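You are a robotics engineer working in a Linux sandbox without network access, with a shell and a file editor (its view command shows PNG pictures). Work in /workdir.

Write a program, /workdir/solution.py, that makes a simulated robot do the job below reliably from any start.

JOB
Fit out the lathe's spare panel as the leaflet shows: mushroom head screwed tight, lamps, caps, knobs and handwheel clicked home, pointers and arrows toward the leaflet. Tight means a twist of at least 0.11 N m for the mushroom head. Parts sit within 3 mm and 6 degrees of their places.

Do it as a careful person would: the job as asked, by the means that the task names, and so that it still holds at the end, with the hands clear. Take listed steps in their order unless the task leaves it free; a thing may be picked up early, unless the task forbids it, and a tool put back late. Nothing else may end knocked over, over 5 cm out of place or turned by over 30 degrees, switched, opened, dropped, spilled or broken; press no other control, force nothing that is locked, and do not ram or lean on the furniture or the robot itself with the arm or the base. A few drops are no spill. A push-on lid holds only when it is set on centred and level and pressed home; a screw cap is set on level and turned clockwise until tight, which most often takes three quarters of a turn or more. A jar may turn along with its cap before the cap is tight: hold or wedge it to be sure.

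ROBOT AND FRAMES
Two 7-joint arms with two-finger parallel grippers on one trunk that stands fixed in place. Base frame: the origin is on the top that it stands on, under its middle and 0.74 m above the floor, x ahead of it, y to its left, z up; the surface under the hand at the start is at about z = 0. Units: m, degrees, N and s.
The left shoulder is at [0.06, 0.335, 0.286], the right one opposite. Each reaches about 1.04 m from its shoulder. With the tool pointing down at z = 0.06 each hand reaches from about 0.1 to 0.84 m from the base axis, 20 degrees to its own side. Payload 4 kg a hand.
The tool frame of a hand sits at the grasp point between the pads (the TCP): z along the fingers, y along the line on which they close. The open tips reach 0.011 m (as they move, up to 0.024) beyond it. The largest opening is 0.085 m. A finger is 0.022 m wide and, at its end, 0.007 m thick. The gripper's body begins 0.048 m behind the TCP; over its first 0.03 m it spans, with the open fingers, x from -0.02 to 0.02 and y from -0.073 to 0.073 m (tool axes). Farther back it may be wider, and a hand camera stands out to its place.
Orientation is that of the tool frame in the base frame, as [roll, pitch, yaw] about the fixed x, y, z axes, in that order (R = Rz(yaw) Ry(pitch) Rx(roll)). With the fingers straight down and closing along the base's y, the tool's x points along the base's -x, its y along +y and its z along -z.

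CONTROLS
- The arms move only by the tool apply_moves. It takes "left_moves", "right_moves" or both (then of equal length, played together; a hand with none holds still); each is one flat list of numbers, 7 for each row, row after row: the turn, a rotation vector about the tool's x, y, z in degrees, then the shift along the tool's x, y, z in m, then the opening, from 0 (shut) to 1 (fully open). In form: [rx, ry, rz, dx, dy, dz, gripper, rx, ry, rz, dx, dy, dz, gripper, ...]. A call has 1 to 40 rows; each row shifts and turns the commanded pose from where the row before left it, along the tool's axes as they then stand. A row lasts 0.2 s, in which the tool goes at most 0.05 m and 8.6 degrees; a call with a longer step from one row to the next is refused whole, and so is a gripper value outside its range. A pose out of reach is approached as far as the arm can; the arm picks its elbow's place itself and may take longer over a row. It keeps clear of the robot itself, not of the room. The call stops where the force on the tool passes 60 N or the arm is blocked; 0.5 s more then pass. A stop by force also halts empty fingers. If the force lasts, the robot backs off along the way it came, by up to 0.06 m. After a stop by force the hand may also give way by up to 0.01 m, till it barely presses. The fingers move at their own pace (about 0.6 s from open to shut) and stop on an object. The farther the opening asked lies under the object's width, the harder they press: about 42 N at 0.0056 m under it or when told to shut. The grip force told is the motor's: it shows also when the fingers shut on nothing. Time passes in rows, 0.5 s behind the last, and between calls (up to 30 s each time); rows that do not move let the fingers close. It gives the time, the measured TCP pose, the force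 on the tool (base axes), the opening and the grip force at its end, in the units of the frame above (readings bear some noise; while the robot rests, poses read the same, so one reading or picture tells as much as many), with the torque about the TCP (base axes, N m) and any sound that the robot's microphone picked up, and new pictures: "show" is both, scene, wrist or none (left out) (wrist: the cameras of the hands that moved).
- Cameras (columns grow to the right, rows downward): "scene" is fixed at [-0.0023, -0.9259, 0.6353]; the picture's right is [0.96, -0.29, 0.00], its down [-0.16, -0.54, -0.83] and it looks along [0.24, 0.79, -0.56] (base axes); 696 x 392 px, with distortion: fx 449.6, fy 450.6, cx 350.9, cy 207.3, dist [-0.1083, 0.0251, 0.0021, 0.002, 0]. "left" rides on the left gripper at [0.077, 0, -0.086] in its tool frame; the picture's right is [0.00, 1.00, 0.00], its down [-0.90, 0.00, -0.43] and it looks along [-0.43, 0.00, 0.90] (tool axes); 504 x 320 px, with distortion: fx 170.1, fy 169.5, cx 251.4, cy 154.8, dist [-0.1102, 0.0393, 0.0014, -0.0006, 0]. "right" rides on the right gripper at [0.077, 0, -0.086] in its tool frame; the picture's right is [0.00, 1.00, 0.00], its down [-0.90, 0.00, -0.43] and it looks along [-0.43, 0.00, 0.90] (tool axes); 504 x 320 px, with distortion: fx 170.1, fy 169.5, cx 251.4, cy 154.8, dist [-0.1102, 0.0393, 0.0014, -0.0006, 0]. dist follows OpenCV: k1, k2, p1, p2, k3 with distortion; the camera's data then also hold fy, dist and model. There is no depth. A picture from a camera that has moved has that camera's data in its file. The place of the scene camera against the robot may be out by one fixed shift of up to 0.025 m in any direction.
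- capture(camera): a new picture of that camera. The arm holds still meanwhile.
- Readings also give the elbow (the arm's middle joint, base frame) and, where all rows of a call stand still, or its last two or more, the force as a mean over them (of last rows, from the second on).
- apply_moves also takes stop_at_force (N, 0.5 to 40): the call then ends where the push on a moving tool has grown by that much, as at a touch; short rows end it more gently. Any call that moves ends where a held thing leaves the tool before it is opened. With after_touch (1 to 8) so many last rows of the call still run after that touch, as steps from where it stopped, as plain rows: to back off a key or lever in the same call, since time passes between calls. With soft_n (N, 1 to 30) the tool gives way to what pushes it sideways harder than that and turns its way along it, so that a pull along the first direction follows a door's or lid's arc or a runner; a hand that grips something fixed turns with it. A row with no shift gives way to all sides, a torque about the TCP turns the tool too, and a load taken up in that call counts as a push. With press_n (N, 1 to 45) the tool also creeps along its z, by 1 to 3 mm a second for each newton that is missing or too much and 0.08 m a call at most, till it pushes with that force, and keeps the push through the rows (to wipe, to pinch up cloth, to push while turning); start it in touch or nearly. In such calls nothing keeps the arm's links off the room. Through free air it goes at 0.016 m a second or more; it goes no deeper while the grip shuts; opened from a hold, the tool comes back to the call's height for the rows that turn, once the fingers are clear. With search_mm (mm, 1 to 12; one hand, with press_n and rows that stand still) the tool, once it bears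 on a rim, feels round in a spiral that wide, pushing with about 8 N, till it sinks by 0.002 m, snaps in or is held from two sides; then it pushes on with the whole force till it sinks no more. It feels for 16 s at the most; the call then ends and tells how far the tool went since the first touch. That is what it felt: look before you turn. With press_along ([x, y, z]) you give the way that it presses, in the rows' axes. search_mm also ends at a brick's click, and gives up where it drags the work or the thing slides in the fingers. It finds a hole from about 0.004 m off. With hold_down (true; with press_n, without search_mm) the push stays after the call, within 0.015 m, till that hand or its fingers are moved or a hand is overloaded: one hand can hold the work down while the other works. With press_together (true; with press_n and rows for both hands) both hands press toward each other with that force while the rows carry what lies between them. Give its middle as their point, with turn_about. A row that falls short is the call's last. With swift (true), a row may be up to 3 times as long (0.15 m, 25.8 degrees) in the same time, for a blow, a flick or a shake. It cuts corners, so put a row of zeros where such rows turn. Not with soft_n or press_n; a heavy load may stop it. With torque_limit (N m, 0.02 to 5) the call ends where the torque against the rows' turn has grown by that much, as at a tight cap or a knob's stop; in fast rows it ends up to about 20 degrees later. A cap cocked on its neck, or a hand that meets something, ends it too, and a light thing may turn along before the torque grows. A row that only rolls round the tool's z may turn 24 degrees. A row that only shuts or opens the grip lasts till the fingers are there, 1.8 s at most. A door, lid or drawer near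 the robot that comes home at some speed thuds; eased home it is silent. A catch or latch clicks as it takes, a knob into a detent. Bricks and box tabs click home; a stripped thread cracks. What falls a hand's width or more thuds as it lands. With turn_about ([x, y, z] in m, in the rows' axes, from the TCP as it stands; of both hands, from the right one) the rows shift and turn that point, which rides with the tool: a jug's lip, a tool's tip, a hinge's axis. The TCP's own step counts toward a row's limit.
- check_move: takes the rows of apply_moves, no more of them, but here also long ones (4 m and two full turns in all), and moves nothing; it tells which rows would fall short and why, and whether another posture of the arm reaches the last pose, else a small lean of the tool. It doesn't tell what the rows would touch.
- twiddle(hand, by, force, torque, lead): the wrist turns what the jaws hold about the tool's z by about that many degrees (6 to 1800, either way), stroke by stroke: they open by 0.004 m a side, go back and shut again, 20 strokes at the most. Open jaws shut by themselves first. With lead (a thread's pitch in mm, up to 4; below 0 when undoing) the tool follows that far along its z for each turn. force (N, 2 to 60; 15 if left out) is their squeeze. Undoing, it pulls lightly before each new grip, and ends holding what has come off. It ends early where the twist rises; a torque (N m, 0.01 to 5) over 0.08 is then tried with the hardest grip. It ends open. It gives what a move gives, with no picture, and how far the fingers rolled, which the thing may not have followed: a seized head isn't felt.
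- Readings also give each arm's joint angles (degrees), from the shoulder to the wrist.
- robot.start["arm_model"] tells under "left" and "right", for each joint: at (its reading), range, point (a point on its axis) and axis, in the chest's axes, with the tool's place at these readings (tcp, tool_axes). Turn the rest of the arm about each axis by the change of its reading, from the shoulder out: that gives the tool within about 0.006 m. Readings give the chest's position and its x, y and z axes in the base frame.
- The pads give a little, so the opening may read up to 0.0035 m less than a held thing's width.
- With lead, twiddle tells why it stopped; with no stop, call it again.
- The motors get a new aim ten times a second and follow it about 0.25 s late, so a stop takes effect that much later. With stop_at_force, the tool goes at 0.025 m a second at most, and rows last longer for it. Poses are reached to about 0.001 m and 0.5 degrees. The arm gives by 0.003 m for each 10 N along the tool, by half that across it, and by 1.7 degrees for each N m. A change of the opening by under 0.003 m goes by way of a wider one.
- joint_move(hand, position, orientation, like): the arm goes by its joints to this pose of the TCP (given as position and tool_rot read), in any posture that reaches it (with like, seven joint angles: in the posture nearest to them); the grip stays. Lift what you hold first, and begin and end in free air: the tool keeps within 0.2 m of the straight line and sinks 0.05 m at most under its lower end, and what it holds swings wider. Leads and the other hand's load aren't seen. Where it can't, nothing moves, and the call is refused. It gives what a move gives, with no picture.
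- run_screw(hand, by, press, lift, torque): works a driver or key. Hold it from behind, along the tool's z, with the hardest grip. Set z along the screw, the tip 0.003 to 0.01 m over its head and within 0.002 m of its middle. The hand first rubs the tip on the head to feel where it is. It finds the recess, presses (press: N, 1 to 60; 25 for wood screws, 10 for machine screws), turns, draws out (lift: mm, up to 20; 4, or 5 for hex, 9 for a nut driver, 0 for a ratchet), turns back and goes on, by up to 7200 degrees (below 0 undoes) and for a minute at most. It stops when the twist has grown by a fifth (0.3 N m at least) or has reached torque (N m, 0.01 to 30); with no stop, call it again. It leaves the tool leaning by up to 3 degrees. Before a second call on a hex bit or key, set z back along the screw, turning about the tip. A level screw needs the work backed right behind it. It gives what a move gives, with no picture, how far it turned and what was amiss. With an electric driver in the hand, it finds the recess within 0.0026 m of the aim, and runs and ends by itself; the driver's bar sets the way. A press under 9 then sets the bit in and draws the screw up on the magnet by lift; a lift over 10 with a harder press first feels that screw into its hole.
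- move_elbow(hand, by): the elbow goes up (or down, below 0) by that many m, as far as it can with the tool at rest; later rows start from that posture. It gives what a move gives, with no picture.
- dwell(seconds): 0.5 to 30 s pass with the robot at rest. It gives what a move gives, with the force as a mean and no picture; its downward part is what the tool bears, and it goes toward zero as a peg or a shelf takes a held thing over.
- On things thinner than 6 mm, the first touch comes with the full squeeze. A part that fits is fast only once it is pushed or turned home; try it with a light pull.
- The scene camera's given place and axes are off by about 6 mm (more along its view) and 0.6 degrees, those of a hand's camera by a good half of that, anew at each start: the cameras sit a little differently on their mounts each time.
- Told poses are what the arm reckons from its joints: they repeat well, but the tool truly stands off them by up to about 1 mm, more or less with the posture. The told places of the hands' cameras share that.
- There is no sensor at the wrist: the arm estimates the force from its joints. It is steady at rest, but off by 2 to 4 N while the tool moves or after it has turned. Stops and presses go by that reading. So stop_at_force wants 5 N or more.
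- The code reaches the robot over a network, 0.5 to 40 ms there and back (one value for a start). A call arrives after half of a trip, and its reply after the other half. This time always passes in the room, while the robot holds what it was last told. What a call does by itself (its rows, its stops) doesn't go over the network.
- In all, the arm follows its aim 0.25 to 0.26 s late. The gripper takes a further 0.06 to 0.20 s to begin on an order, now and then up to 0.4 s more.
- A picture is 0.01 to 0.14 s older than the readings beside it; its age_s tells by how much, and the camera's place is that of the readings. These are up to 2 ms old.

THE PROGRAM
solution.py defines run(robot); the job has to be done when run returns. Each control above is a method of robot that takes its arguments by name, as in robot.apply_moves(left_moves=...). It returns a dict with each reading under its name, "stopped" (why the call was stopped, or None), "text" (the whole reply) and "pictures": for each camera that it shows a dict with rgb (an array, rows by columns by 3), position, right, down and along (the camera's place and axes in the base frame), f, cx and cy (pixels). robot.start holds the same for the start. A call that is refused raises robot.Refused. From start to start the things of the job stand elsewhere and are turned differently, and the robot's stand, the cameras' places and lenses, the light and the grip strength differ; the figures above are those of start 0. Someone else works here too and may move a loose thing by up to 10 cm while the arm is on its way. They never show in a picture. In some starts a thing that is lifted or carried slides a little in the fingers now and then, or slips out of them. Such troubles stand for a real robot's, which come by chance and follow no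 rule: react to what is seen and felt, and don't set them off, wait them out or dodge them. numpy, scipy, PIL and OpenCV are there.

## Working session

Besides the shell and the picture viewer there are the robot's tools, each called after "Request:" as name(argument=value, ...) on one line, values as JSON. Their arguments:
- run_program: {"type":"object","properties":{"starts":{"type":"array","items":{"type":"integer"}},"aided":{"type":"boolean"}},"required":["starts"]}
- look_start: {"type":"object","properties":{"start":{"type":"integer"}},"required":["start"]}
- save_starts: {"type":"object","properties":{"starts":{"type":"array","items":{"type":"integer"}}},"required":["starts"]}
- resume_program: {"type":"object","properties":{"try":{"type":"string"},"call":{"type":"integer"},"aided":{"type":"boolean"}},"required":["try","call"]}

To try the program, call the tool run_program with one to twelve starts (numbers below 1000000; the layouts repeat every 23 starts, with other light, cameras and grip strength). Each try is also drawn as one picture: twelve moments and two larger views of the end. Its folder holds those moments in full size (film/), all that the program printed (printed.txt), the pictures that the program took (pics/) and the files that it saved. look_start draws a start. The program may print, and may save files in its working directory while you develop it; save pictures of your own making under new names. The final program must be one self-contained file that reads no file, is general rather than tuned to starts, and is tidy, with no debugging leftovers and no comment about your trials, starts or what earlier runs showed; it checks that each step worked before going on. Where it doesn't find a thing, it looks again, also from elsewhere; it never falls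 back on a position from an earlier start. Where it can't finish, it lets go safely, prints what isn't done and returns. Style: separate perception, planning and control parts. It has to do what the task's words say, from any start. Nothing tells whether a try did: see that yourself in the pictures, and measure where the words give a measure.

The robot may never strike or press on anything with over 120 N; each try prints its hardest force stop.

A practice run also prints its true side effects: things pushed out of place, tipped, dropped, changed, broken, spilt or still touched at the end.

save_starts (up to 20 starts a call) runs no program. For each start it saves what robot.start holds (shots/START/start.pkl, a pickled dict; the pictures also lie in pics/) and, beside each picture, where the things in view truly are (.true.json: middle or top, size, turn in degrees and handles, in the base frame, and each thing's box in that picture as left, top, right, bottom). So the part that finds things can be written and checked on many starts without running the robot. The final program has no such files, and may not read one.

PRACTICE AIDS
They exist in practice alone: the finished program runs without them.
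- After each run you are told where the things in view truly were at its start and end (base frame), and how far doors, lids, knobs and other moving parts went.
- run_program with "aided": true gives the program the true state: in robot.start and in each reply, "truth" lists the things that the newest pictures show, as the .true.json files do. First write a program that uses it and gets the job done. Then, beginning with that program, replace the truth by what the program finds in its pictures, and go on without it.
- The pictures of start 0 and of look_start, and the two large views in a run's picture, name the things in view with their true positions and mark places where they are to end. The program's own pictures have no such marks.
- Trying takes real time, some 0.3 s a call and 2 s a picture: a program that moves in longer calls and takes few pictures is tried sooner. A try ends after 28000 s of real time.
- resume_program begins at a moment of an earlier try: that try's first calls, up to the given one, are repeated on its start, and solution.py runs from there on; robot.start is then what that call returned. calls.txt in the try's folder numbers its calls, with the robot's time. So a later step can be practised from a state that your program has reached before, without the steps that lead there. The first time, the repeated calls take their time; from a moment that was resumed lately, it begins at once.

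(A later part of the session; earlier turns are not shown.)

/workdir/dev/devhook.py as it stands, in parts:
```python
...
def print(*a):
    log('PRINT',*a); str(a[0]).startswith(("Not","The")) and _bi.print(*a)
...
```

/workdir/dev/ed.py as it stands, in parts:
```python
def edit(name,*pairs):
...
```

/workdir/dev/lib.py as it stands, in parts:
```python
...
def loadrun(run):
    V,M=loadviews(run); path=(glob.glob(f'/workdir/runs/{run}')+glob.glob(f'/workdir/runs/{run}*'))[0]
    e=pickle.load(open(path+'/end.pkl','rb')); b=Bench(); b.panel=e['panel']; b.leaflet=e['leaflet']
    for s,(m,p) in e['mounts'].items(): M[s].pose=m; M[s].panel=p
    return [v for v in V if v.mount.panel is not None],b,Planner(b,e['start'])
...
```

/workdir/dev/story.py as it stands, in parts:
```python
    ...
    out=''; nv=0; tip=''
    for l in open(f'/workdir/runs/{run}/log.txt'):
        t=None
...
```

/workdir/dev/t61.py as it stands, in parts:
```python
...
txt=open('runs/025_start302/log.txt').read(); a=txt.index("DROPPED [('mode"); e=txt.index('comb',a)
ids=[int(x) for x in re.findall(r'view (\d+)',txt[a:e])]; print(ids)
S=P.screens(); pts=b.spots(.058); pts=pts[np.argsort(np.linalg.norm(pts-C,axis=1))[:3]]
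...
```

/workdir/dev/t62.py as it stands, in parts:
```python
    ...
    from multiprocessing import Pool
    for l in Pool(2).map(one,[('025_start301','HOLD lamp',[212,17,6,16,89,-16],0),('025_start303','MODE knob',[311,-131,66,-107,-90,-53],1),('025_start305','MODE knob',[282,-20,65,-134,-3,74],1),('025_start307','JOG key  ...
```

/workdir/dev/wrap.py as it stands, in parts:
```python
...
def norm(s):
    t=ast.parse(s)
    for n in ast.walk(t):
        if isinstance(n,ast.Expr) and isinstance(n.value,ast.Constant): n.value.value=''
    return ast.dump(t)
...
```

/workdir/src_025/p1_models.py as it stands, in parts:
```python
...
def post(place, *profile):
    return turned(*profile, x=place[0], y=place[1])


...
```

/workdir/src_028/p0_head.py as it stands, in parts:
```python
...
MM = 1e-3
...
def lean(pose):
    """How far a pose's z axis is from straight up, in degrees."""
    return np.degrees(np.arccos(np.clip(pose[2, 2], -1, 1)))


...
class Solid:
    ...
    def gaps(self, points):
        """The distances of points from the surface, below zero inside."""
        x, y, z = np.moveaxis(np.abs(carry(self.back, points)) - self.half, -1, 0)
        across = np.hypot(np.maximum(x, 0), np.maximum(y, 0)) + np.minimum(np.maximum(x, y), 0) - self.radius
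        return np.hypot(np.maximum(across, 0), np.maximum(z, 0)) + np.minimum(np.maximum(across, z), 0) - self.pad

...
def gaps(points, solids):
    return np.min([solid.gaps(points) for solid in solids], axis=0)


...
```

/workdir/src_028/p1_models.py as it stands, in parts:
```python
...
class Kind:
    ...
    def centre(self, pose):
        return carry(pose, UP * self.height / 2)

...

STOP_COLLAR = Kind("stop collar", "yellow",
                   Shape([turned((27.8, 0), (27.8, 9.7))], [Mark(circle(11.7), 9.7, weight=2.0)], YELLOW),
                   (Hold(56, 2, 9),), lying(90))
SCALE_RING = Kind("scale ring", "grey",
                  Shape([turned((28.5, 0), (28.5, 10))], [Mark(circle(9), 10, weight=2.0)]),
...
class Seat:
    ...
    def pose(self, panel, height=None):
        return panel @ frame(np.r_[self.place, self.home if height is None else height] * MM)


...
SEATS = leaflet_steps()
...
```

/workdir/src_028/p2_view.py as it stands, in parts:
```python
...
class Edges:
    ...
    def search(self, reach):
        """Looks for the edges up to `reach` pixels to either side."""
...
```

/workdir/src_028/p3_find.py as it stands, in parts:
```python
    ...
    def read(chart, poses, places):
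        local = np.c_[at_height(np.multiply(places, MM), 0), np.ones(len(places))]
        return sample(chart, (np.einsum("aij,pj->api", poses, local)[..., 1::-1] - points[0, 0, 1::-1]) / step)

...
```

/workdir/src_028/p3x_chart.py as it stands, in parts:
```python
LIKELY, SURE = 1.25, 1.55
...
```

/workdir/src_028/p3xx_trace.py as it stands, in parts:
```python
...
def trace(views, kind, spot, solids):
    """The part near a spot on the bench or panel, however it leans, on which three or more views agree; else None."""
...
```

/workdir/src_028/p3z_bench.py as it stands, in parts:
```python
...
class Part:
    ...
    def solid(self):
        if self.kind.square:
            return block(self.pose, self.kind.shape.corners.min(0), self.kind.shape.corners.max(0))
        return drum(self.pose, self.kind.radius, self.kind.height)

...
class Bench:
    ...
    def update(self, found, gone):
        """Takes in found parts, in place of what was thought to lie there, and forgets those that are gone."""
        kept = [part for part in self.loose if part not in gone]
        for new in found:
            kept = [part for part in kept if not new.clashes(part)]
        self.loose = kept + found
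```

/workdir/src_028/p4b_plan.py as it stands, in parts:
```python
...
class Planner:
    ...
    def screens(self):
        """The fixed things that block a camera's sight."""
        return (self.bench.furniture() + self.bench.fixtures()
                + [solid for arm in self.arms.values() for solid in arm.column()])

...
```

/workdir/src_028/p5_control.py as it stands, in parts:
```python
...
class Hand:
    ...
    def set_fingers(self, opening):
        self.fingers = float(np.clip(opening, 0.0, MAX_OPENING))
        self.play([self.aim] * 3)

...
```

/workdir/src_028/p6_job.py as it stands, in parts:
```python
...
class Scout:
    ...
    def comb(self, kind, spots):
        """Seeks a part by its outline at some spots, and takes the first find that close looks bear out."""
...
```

View /workdir/v/a.png

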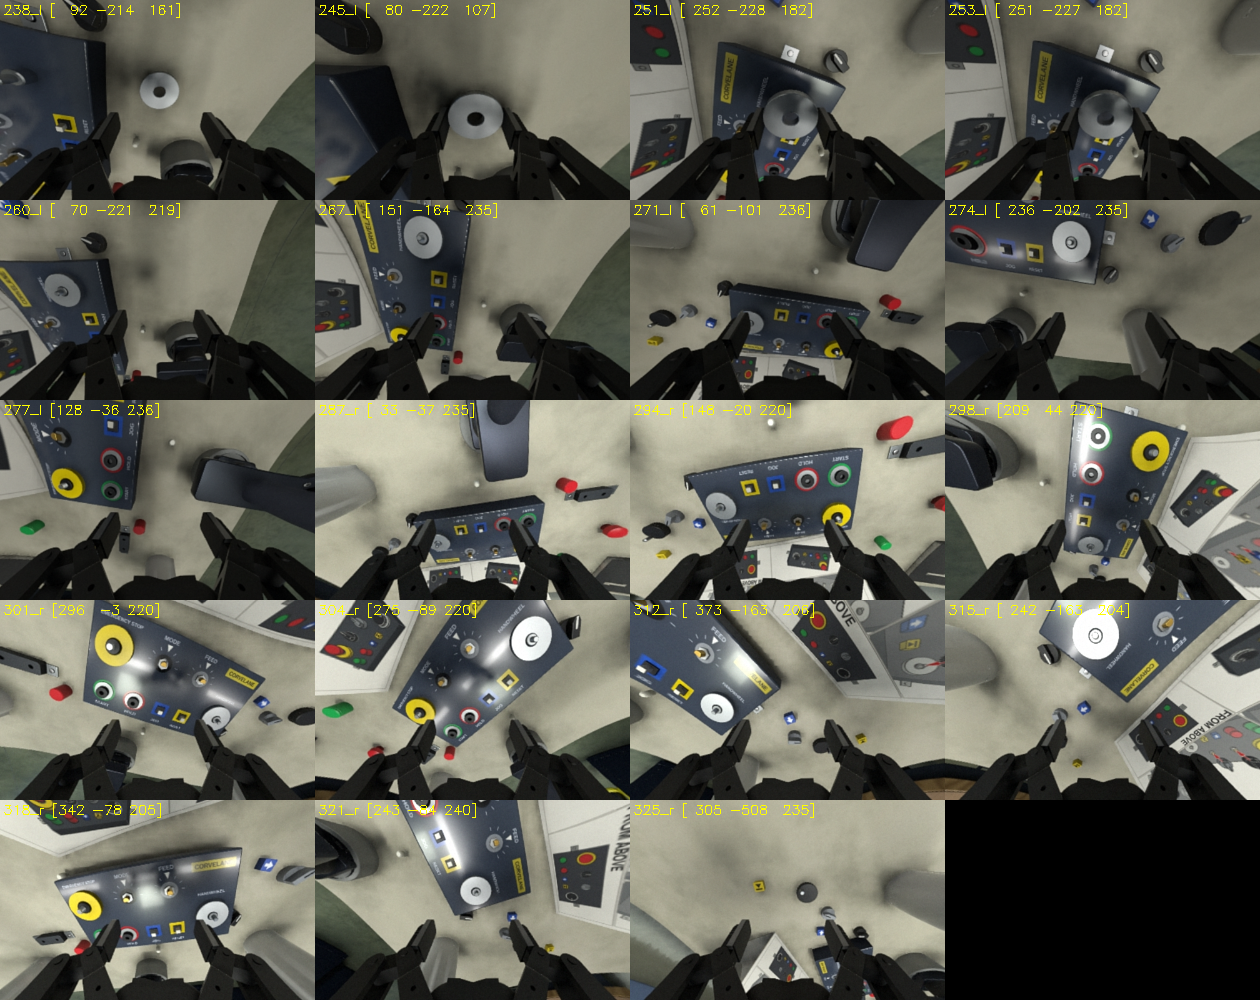

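```bash
cd /workdir && python - <<'E'
from dev.ed import edit
edit('p6',
('''    def comb(self, kind, spots):
        """Seeks a part by its outline at some spots, and takes the first find that close looks bear out."""
        solids = self.planner.screens() + [part.solid for part in self.bench.loose
                                           if part.kind is not kind and part.certainty > SURE]
''','''    def comb(self, seat, spots):
        """Seeks a part by its outline at some spots, and takes the first find that close looks bear out.

        A ring may also lie round its own post.
        """
        kind, home = seat.kind, seat.kind.centre(seat.pose(self.bench.panel))
        solids = [solid for solid in self.planner.screens() if seat.fixing != "lay" or solid.gaps(home) > 0]
        solids += [part.solid for part in self.bench.loose if part.kind is not kind and part.certainty > SURE]
'''),
("    def search(self, kind):","    def search(self, seat):"),
("        centre = self.mislaid.get(kind, self.bench.panel[:3, 3])\n","        kind = seat.kind\n        centre = self.mislaid.get(kind, self.bench.panel[:3, 3])\n"),
("self.comb(kind, spots[:count])","self.comb(seat, spots[:count])"),
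("steps or self.search(kind)","steps or self.search(seat)"),
("""        part = self.plan.part
        spots = [""","""        part = self.plan.part
        self.hand.set_fingers(0)
        spots = ["""),
("""            return False
        plan = self.planner.plan(part, seat, self.rig.busy, shunned)
        if plan is None:
            self.scout.mislaid""","""            return False
        home = Part(seat.kind, seat.pose(self.bench.panel))
        if seat.fixing == "lay" and part.traced and np.linalg.norm(part.centre - home.centre) < 1.8 * MM:
            self.bench.update([], [part])
            self.bench.fitted[seat] = home
            return True
        plan = self.planner.plan(part, seat, self.rig.busy, shunned)
        if plan is None:
            self.scout.mislaid"""))
E
cat > dev/t68.py <<'E'
from dev.lib import *
import re
def test(run,label,after):
    V,b,P=loadrun(run); W={v.index:v for v in V}; seat=[s for s in SEATS if s.label==label][0]
    for s in SEATS[:SEATS.index(seat)]: b.fitted[s]=Part(s.kind,s.pose(b.panel))
    txt=open(f'runs/{run}/log.txt').read(); a=txt.index(after); e=txt.index('comb',a)
    ids=[int(x) for x in re.findall(r'view (\d+)',txt[a:e])]
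    home=seat.kind.centre(seat.pose(b.panel)); S=[s for s in P.screens() if s.gaps(home)>0]
    pts=b.spots(.058); pts=pts[np.argsort(np.linalg.norm(pts-home,axis=1))[:2]]
    for q in pts:
        p=trace([W[i] for i in ids if i in W],seat.kind,q,S); print(run,label,p and (round(p.certainty,2),(p.centre-home)*1e3,round(lean(p.pose))))
test('025_start303','scale ring',"DROPPED [('scale ring")   # ring on its seat
test('025_start301','stop collar',"TROUBLE stop collar")
test('025_start300','stop collar',"DROPPED [('stop collar")  # empty seats
test('025_start300','scale ring',"DROPPED [('stop collar")
E
export OMP_NUM_THREADS=1 OPENBLAS_NUM_THREADS=1; (timeout 230 python -m dev.mock 1 2 | python -c "
import sys,re
for l in sys.stdin: print(re.sub(r'(<[^>]*> )\1+',r'\1x ',l.strip())[:700])") & timeout 200 python -m dev.t68; wait
```

```text
025_start303 scale ring (np.float64(3.13), array([-0.24, -0.13,  0.11]), 2)
025_start303 scale ring None
025_start301 stop collar None
025_start301 stop collar None
025_start300 stop collar None
025_start300 stop collar None
025_start300 scale ring None
025_start300 scale ring None
2 1 154s n247 L Rt-20a-4 R R R L L La-4 Rt-30 R Lt42a4h <Setback: no hand can get at the handwheel> <Not done: handwheel>
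```

```bash
cd /workdir && ls && diff -r src src_028; cat src/p*.py > /tmp/new.py && python -m py_compile /tmp/new.py && awk 'length>120' /tmp/new.py | wc -l && wc /tmp/new.py
```

```text
dev
pics
runs
shots
solution.py
src
src_013
src_018
src_023
src_025
src_026
src_028
start0
tools_truth.py
v
diff -r src/p6_job.py src_028/p6_job.py
154,161c154,157
<     def comb(self, seat, spots):
<         """Seeks a part by its outline at some spots, and takes the first find that close looks bear out.
< 
<         A ring may also lie round its own post.
<         """
<         kind, home = seat.kind, seat.kind.centre(seat.pose(self.bench.panel))
<         solids = [solid for solid in self.planner.screens() if seat.fixing != "lay" or solid.gaps(home) > 0]
<         solids += [part.solid for part in self.bench.loose if part.kind is not kind and part.certainty > SURE]
---
>     def comb(self, kind, spots):
>         """Seeks a part by its outline at some spots, and takes the first find that close looks bear out."""
>         solids = self.planner.screens() + [part.solid for part in self.bench.loose
>                                            if part.kind is not kind and part.certainty > SURE]
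174c170
<     def search(self, seat):
---
>     def search(self, kind):
176d171
<         kind = seat.kind
185c180
<             self.comb(seat, spots[:count])
---
>             self.comb(kind, spots[:count])
204c199
<                 steps = steps or self.search(seat)
---
>                 steps = steps or self.search(kind)
339d333
<         self.hand.set_fingers(0)
405,409d398
<         home = Part(seat.kind, seat.pose(self.bench.panel))
<         if seat.fixing == "lay" and part.traced and np.linalg.norm(part.centre - home.centre) < 1.8 * MM:
<             self.bench.update([], [part])
<             self.bench.fitted[seat] = home
<             return True
0
  2527  14478 123201 /tmp/new.py
```

```bash
cd /workdir && cat src/p*.py > solution.py && cp -r src src_029 && python -m py_compile solution.py && sed -n 1,600p src/p6_job.py
```

```text
# ======================================================================================
# The job
# ======================================================================================

class Scout:
    """Moves the cameras about to find the panel, the leaflet and the parts."""

    def __init__(self, bench, planner, rig):
        self.bench, self.planner, self.rig = bench, planner, rig
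        self.views = {}
        self.mislaid = {}          # for each kind that was moved or lost: where it was last seen
        self.doubtful = []         # weak finds by outline that have been given a try
        self.dismissed = []        # what the present search has looked at in vain
        self.recent = []           # the views of the present search

    def look(self, hand, sought=None):
        return self.study(hand.look(), sought)

    def study(self, view, sought=None):
        self.bench.update(*find_parts(view, self.bench, self.planner.screens(), sought))
        return view

    def look_from(self, side, pose, sought=None):
        hand = self.ready(side)
        hand.fingers = MAX_OPENING
        self.rig.reach(hand, pose)
        self.recent.append(self.look(hand, sought))
        return self.recent[-1]

    def find_furniture(self, pictures):
        hands = self.rig.hands.values()
        self.views = {hand.side: View(pictures[hand.side], hand.tool, hand.opening, hand.mount) for hand in hands}
        views = list(self.views.values())
        for hand in hands:
            hand.lift(max(HIGH + 0.02 - hand.aim[2, 3], 0.0))
        lookouts = [(0.36, 0.26, 0), (0.52, 0.24, 0), (0.4, 0.24, -80), (0.36, 0.17, 50), (0.34, 0.28, -140)]
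        for (x, y, yaw), hand in itertools.product(lookouts, sorted(hands, key=lambda hand: abs(hand.aim[1, 3]))):
            sign = 1 if hand.side == "left" else -1
            with suppress(Setback):
                self.rig.reach(hand, shift(x, sign * y, HIGH + 0.02) @ turn("z", sign * yaw) @ DOWN)
                views.append(hand.look())
            if self.bench.panel is None:
                self.bench.panel = find_panel(views[-3:])
            if self.bench.panel is not None:
                self.bench.leaflet = find_leaflet(views, self.bench.panel)
            if self.bench.leaflet is not None:
                break
        if self.bench.panel is None:
            raise Setback("the panel is nowhere to be seen")

    def calibrate(self, hand):
        """Measures where the hand's camera sits, and with it where the panel is for this hand."""
        hand.fingers = MAX_OPENING
        views = []
        for pose in self.planner.calibration_poses(hand.side):
            with suppress(Setback):
                self.rig.reach(hand, pose)
                views.append(hand.look())
        mount = calibrate(views, self.bench.panel, self.bench.hides_panel) if len(views) > 1 else None
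        if mount is None:
            afresh = find_panel(views)
            if afresh is not None and not self.bench.fitted:
                self.bench.panel = afresh
            raise Setback(f"the {hand.side} camera does not make out the panel")
        hand.mount, self.bench.panel = mount, mount.panel
        for view in views:
            self.study(view.moved(view.tool, mount))

    def ready(self, side):
        """A hand with the bench to itself and its camera measured."""
        hand = self.rig.use(side)
        if hand.mount.panel is None:
            self.calibrate(hand)
        return hand

    @cached_property
    def outlooks(self):
        """Spots where parts may lie, and viewpoints, each with its chance of showing a part at each spot."""
        points, screens = self.bench.spots() + 0.008 * UP, self.planner.screens()
        views = [(side, self.views[side].moved(pose)) for side, pose in self.planner.viewpoints()]
        return points, [(side, view.tool, 0.9 * view.covers(points, screens)
                         * ramp(np.linalg.norm(points - view.eye, axis=1), 0.38, 0.28)) for side, view in views]

    def survey(self, centre, spread, sought=None):
        """Looks over the bench from around `centre` outward; yields after each look."""
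        points, outlooks = self.outlooks
        outlooks = list(outlooks)
        offsets = (points - centre) @ self.bench.panel[:3, :2] / spread
        weights = 0.004 + np.exp(-0.5 * np.sum(offsets ** 2, 1))

        def worth(outlook):
            side, pose, chances = outlook
            return (weights @ chances
                    / (1 + 0.5 * distance(self.rig.hands[side].aim, pose) + 0.4 * (side != self.rig.busy)))

        for _ in range(min(len(outlooks), 40 if sought else 24)):
            outlooks.sort(key=worth)
            side, pose, chances = outlooks.pop()
            with suppress(Setback):
                self.look_from(side, pose, sought)
                weights *= 1 - chances
            yield True

    def take_stock(self):
        def missing(kind):
            return (sum(seat.kind is kind for seat in SEATS)
                    > sum(part.certainty > SURE for part in self.bench.lying_about(kind)))

        looks = self.survey(self.bench.panel[:3, 3], (0.35, 0.2))
        while any(map(missing, KINDS)) and next(looks, False):
            pass

    def close_looks(self, part, side, grasp=DOWN):
        """Yields up to four close views of a part, each from another side."""
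        eyes = []
        for _ in range(4):
            lookout = self.planner.lookout(part, self.views[side], side, grasp, eyes)
            if lookout is None:
                return
            eyes.append((lookout[1] @ CAMERA_IN_TOOL)[:3, 3])
            with suppress(Setback):
                yield self.look_from(*lookout)

    def examine(self, suspect, seat, shunned):
        """Looks closely at what seems to be a part, from several sides if in doubt; gives what it is, or None."""
        plan = self.planner.plan(suspect, seat, self.rig.busy, shunned)
        side, grasp = (plan.side, suspect.pose @ plan.grasp) if plan else (self.rig.busy, DOWN)
        trusted = suspect.certainty > SURE and suspect.kind not in self.mislaid
        forgiving = not suspect.kind.directed or (plan and plan.grip.hold.squares)
        views, part = [], None
        suspect.seen_from = np.inf
        for view in self.close_looks(suspect, side, grasp):
            views.append(view)
            there = [other for other in self.bench.loose if other.clashes(suspect)]
            if len(views) == 1 and not there and not any(map(suspect.clashes, self.dismissed)):
                self.dismissed.append(suspect)
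                self.study(view, suspect.kind)
                return None
            if trusted and forgiving and there and there[0] is not suspect and there[0].resembles(suspect):
                return there[0]
            if len(views) > 1:
                part = identify(views, suspect, self.bench, self.planner.screens())
            if part and part.certainty > SURE and (trusted or len(views) > 2):
                break
        if len(views) < 2 and suspect.certainty > SURE:
            return suspect
        self.bench.update([part] if part else [], [suspect])
        if part is None or part.kind is not suspect.kind:
            self.dismissed.append(suspect)
        return part

    def comb(self, seat, spots):
        """Seeks a part by its outline at some spots, and takes the first find that close looks bear out.

        A ring may also lie round its own post.
        """
        kind, home = seat.kind, seat.kind.centre(seat.pose(self.bench.panel))
        solids = [solid for solid in self.planner.screens() if seat.fixing != "lay" or solid.gaps(home) > 0]
        solids += [part.solid for part in self.bench.loose if part.kind is not kind and part.certainty > SURE]
        suspects = [part for part in (trace(self.recent, kind, spot, solids) for spot in spots)
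                    if part and sum(part.clashes(other) for other in self.doubtful if other.kind is kind) < 2]
        for suspect in sorted(suspects, key=lambda part: -part.certainty)[:3]:
            views = list(self.close_looks(suspect, self.rig.busy))
            part = trace(views, kind, np.r_[suspect.centre[:2], suspect.level], solids) if len(views) > 2 else suspect
            agreed = part and part is not suspect and distance(part.pose, suspect.pose) < 2 * MM
            if part and part.certainty > SURE + (-0.15 if agreed else 0.2):
                self.bench.update([part], [])
                if part.certainty < SURE + 0.2:
                    self.doubtful.append(part)
                return

    def search(self, seat):
        """Looks ever farther from where a part was last seen, by colour and by outline; yields after each step."""
        kind = seat.kind
        centre = self.mislaid.get(kind, self.bench.panel[:3, 3])
        looks = self.survey(centre, 0.08 if kind in self.mislaid else 0.3, kind)
        spots = sorted(self.bench.spots(0.058), key=lambda spot: np.linalg.norm((spot - centre)[:2]) - 2 * spot[2])
        yield from itertools.islice(looks, 5)
        for pose in self.planner.calibration_poses(self.rig.busy):
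            with suppress(Setback):
                yield self.look_from(self.rig.busy, pose, kind)
        for count, further_looks in ((8, 0), (30, None), (120, 0)):
            self.comb(seat, spots[:count])
            yield True
            yield from itertools.islice(looks, further_looks)

    def find(self, seat, shunned):
        """A loose part for a seat that a close look has borne out; None if none is to be found."""
        kind, steps, self.dismissed, self.recent = seat.kind, None, [], []
        for _ in range(75):
            if self.rig.out_of_time:
                break
            suspects = [part for part in self.bench.lying_about(kind)
                        if part.traced or sum(map(part.clashes, self.dismissed)) <= (part.certainty > SURE)]
            if suspects:
                part = suspects[0] if suspects[0].traced else self.examine(suspects[0], seat, shunned)
                if part and part.kind is kind:
                    return part
                if suspects[0].certainty > SURE:
                    self.mislaid[kind], steps = suspects[0].centre, None
            else:
                steps = steps or self.search(seat)
                if not next(steps, False):
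                    break
        return None


class Carry:
    """One hand's handling of one part, from the grasp to the release."""

    def __init__(self, bench, rig, plan):
        self.bench, self.rig, self.plan = bench, rig, plan
        self.hand, self.kind, self.seat = rig.hands[plan.side], plan.part.kind, plan.seat
        self.held = inverse(plan.grasp)
        self.panel = self.hand.mount.panel
        self.aloft = False

    @property
    def pose(self):
        return self.hand.tool @ self.held

    @property
    def proud(self):
        """How many millimetres the part stands above its place."""
        return (self.pose[2, 3] - self.seat.pose(self.panel)[2, 3]) / MM

    @property
    def gripped(self):
        return abs(self.hand.opening - self.plan.grip.width) < self.plan.grip.leeway * MM

    def check_grip(self):
        if not self.gripped:
            raise Setback(f"the fingers do not have the {self.kind.name}")

    def come_near(self):
        self.hand.set_fingers(self.plan.grip.opening)
        self.rig.reach(self.hand, raised(self.plan.part.pose @ self.plan.grasp, HOVER))

    def take(self):
        hand, plan = self.hand, self.plan
        goal = plan.part.pose @ plan.grasp
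        hand.move(raised(goal, 0.035))
        if not hand.feel_toward(goal, 0.004, slack=2.5 * MM):
            raise Setback(f"the fingers met something beside the {self.kind.name}")
        hand.set_fingers(0)
        self.check_grip()
        self.held = inverse(hand.tool) @ plan.part.pose
        self.held[1, 3] = inverse(plan.grasp)[1, 3]
        if plan.grip.hold.squares or lean(plan.part.pose) > 10:
            self.held[:3, :3] = plan.grasp[:3, :3].T
        if not self.see() and self.seat and self.kind.directed:
            raise Setback(f"the {self.kind.name} no longer lies as it was seen")
        self.aloft = True
        hand.lift(HOVER)

    def see(self):
        """Measures where the panel is and how the part sits in the fingers; gives whether the part showed."""
        def hidden(points, eye):
            back = inverse(self.pose)
            return (self.bench.hides_panel(points, eye)
                    | self.kind.shape.hides(carry(back, points), carry(back, eye), margin=MM))

        view = self.hand.look()
        held = fit_held(view, self.kind, self.held, self.plan.grip.hold.squares, self.aloft)
        if held is not None:
            self.held = held
        self.panel = fit_panel(view, self.panel, hidden)
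        return held is not None

    def tool_for(self, target):
        return target @ inverse(self.held)

    def over_seat(self, height):
        twist = heading(self.plan.target) - heading(self.panel) if not self.kind.directed else 0.0
        return self.tool_for(self.seat.pose(self.panel, height) @ turn("z", twist))

    def bring(self, goal):
        self.rig.go(self.hand, goal, carry(self.held, self.kind.shape.corners))

    def line_up(self):
        for _ in range(4):
            self.hand.move(self.over_seat(self.seat.entry + 7))
            self.check_grip()
            self.see()
            goal = self.over_seat(self.seat.entry + 7)
            if distance(self.hand.tool, goal) < 1.2 * MM and angle_between(self.hand.tool, goal) < 1.5:
                break
        self.hand.move(self.over_seat(self.seat.entry + 3))

    def lower(self, expected):
        """Lets the part down on its post; gives whether it then stands no more than `expected` proud."""
        self.line_up()
        self.hand.feel_toward(self.over_seat(self.seat.home - 3), 0.002)
        if self.gripped and self.proud > expected:
            self.hand.press(12, search_mm=4)
        return self.gripped and self.proud <= expected

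    def lay(self):
        return self.lower(2.0)

    def click(self):
        self.hand.heard = ""
        if self.lower(3.0):
            for force in (14, 22):
                self.hand.press(force)
                if "snap" in self.hand.heard:
                    break
        return "snap" in self.hand.heard and self.proud < 6

    def screw(self):
        if not self.lower(THREAD_LENGTH + 2.0):
            return False
        self.hand.press(6)
        return True

    def install(self):
        self.bring(raised(self.over_seat(self.seat.home), HOVER))
        for _ in range(3):
            if getattr(self, self.seat.fixing)():
                self.aloft = False
                return
            self.check_grip()
            self.hand.lift(self.over_seat(self.seat.entry + 7)[2, 3] - self.hand.aim[2, 3])
        raise Setback(f"the {self.seat.label} does not go home")

    def set_down(self, target):
        self.bring(raised(self.tool_for(target), HOVER))
        self.see()
        self.hand.move(raised(self.tool_for(target), 0.012))
        self.hand.feel_toward(raised(self.tool_for(target), -0.001), 0.0015, slack=4 * MM)
        self.hand.play([self.hand.tool] * 2)
        self.aloft = False

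    def put_back(self):
        """Sets the part down on the bench as it lay; where no spot can be reached, on whatever is below."""
        part = self.plan.part
        self.hand.set_fingers(0)
        spots = [self.kind.rested(frame(spot[:3, 3], part.pose[:3, :3]))
                 for spot in self.rig.planner.free_spots(self.plan.side, part)]
        for spot in spots if part.level else [part.pose] + spots:
            if self.aloft and self.hand.holding:
                with reported():
                    self.set_down(spot)
        if self.aloft and self.hand.holding:
            self.hand.feel_toward(self.tool_for(self.kind.rested(self.pose)), 0.004)

    def let_go(self):
        self.hand.set_fingers(max(self.plan.grip.opening, self.hand.opening))
        self.hand.lift(HOVER)


class Job:
    """Fits the parts in the leaflet's order and keeps count of what is done."""

    ATTEMPTS = 8

    def __init__(self, robot):
        self.readings = dict(robot.start)
        self.bench = Bench()
        self.planner = Planner(self.bench, self.readings)
        self.rig = Rig(robot, self.readings, self.planner)
        self.scout = Scout(self.bench, self.planner, self.rig)
        self.done = []
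        self.perched = {}          # for a seat: a part that may sit loose on its post
        self.screwed = 0.0         # the degrees by which the mushroom head has been turned on its thread

    def carry_out(self, plan):
        """Takes a part and seats it or sets it down; whatever happens, the hand ends empty."""
        hand, seat, kind = self.scout.ready(plan.side), plan.seat, plan.part.kind
        handling = Carry(self.bench, self.rig, plan)
        handling.come_near()
        self.bench.update([], [plan.part])
        with reported():
            handling.take()
            if seat:
                handling.install()
                self.bench.fitted[seat] = Part(kind, seat.pose(self.bench.panel))
            else:
                handling.set_down(plan.target)
        if handling.aloft:
            handling.put_back()
        left_at = handling.pose
        with reported():
            handling.let_go()
        view = hand.look()
        if seat in self.bench.fitted and seat.fixing != "screw" and seat_is_empty(view, seat, handling.panel):
            del self.bench.fitted[seat]
        if seat in self.bench.fitted:
            self.scout.study(view)
            return
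        self.scout.mislaid[kind], known = left_at[:3, 3], self.bench.lying_about(kind)
        self.scout.study(view, kind)
        turned_up = any(part.certainty > SURE and not any(map(part.clashes, known))
                        for part in self.bench.lying_about(kind))
        if seat and handling.aloft and not turned_up and np.linalg.norm((left_at - plan.target)[:2, 3]) < 0.012:
            self.perched[seat] = Part(kind, raised(plan.target, 0 if seat.fixing == "lay" else 2 * MM))

    def place(self, seat, shunned):
        """Has one go at bringing a part to its seat, or nearer to it; gives False if there is no such part."""
        part = self.perched.pop(seat, None) or self.scout.find(seat, shunned)
        if part is None:
            return False
        home = Part(seat.kind, seat.pose(self.bench.panel))
        if seat.fixing == "lay" and part.traced and np.linalg.norm(part.centre - home.centre) < 1.8 * MM:
            self.bench.update([], [part])
            self.bench.fitted[seat] = home
            return True
        plan = self.planner.plan(part, seat, self.rig.busy, shunned)
        if plan is None:
            self.scout.mislaid[seat.kind] = part.centre
            raise Setback(f"no hand can get at the {part.kind.name}")
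        shunned.append((plan.side, part.pose @ plan.grasp))
        self.carry_out(plan)
        return True

    def tighten(self, seat):
        """Screws a part that stands on its thread down till the twist rises."""
        plan = self.planner.turning_plan(self.bench.fitted[seat], seat, self.rig.busy)
        if plan is None:
            raise Setback(f"no hand has room to turn the {seat.label}")
        hand = self.scout.ready(plan.side)
        hand.fingers = plan.grip.opening
        self.rig.reach(hand, raised(plan.target @ plan.grasp, HOVER))
        panel = fit_panel(hand.look(), hand.mount.panel, self.bench.hides_panel)
        thread, tight = 360 * THREAD_LENGTH / THREAD_PITCH, False
        for _ in range(16):
            height = seat.home + THREAD_LENGTH * ramp(self.screwed, thread, 0)
            hand.glide(next(self.planner.ways(plan.side, hand.aim, seat.pose(panel, height) @ plan.grasp)))
            rolled, tight = hand.screw(120, 2 * TIGHT)
            self.screwed += rolled
            if tight and rolled < 20:
                break
        hand.lift(HOVER)
        self.scout.look(hand)
        if not tight:
            self.perched[seat], self.screwed = self.bench.fitted.pop(seat), 0.0
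            raise Setback(f"the {seat.label} does not take its thread")
        if self.screwed < thread / 2:
            raise Setback(f"the {seat.label} sticks before it is home")

    def fill(self, seat):
        """Gives whether the seat ends with its part made fast."""
        shunned = []
        for _ in range(self.ATTEMPTS):
            if self.rig.out_of_time:
                break
            with reported():
                if seat not in self.bench.fitted and not self.place(seat, shunned):
                    print(f"No {seat.kind.name} is to be found.")
                    return False
                if seat in self.bench.fitted:
                    if seat.fixing == "screw":
                        self.tighten(seat)
                    return True
        return False

    def do(self):
        with reported():
            self.scout.find_furniture(self.readings["pictures"])
            self.scout.take_stock()
            for seat in SEATS * 2:
                if seat not in self.done and seat.covers in [None, *self.done] and self.fill(seat):
                    self.done.append(seat)
        for hand in self.rig.hands.values():
            with reported():
                self.rig.park(hand)
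        undone = [seat.label for seat in SEATS if seat not in self.done]
        print("Not done: " + ", ".join(undone) if undone else "The panel is fitted out.")


def run(robot):
    Job(robot).do()
```

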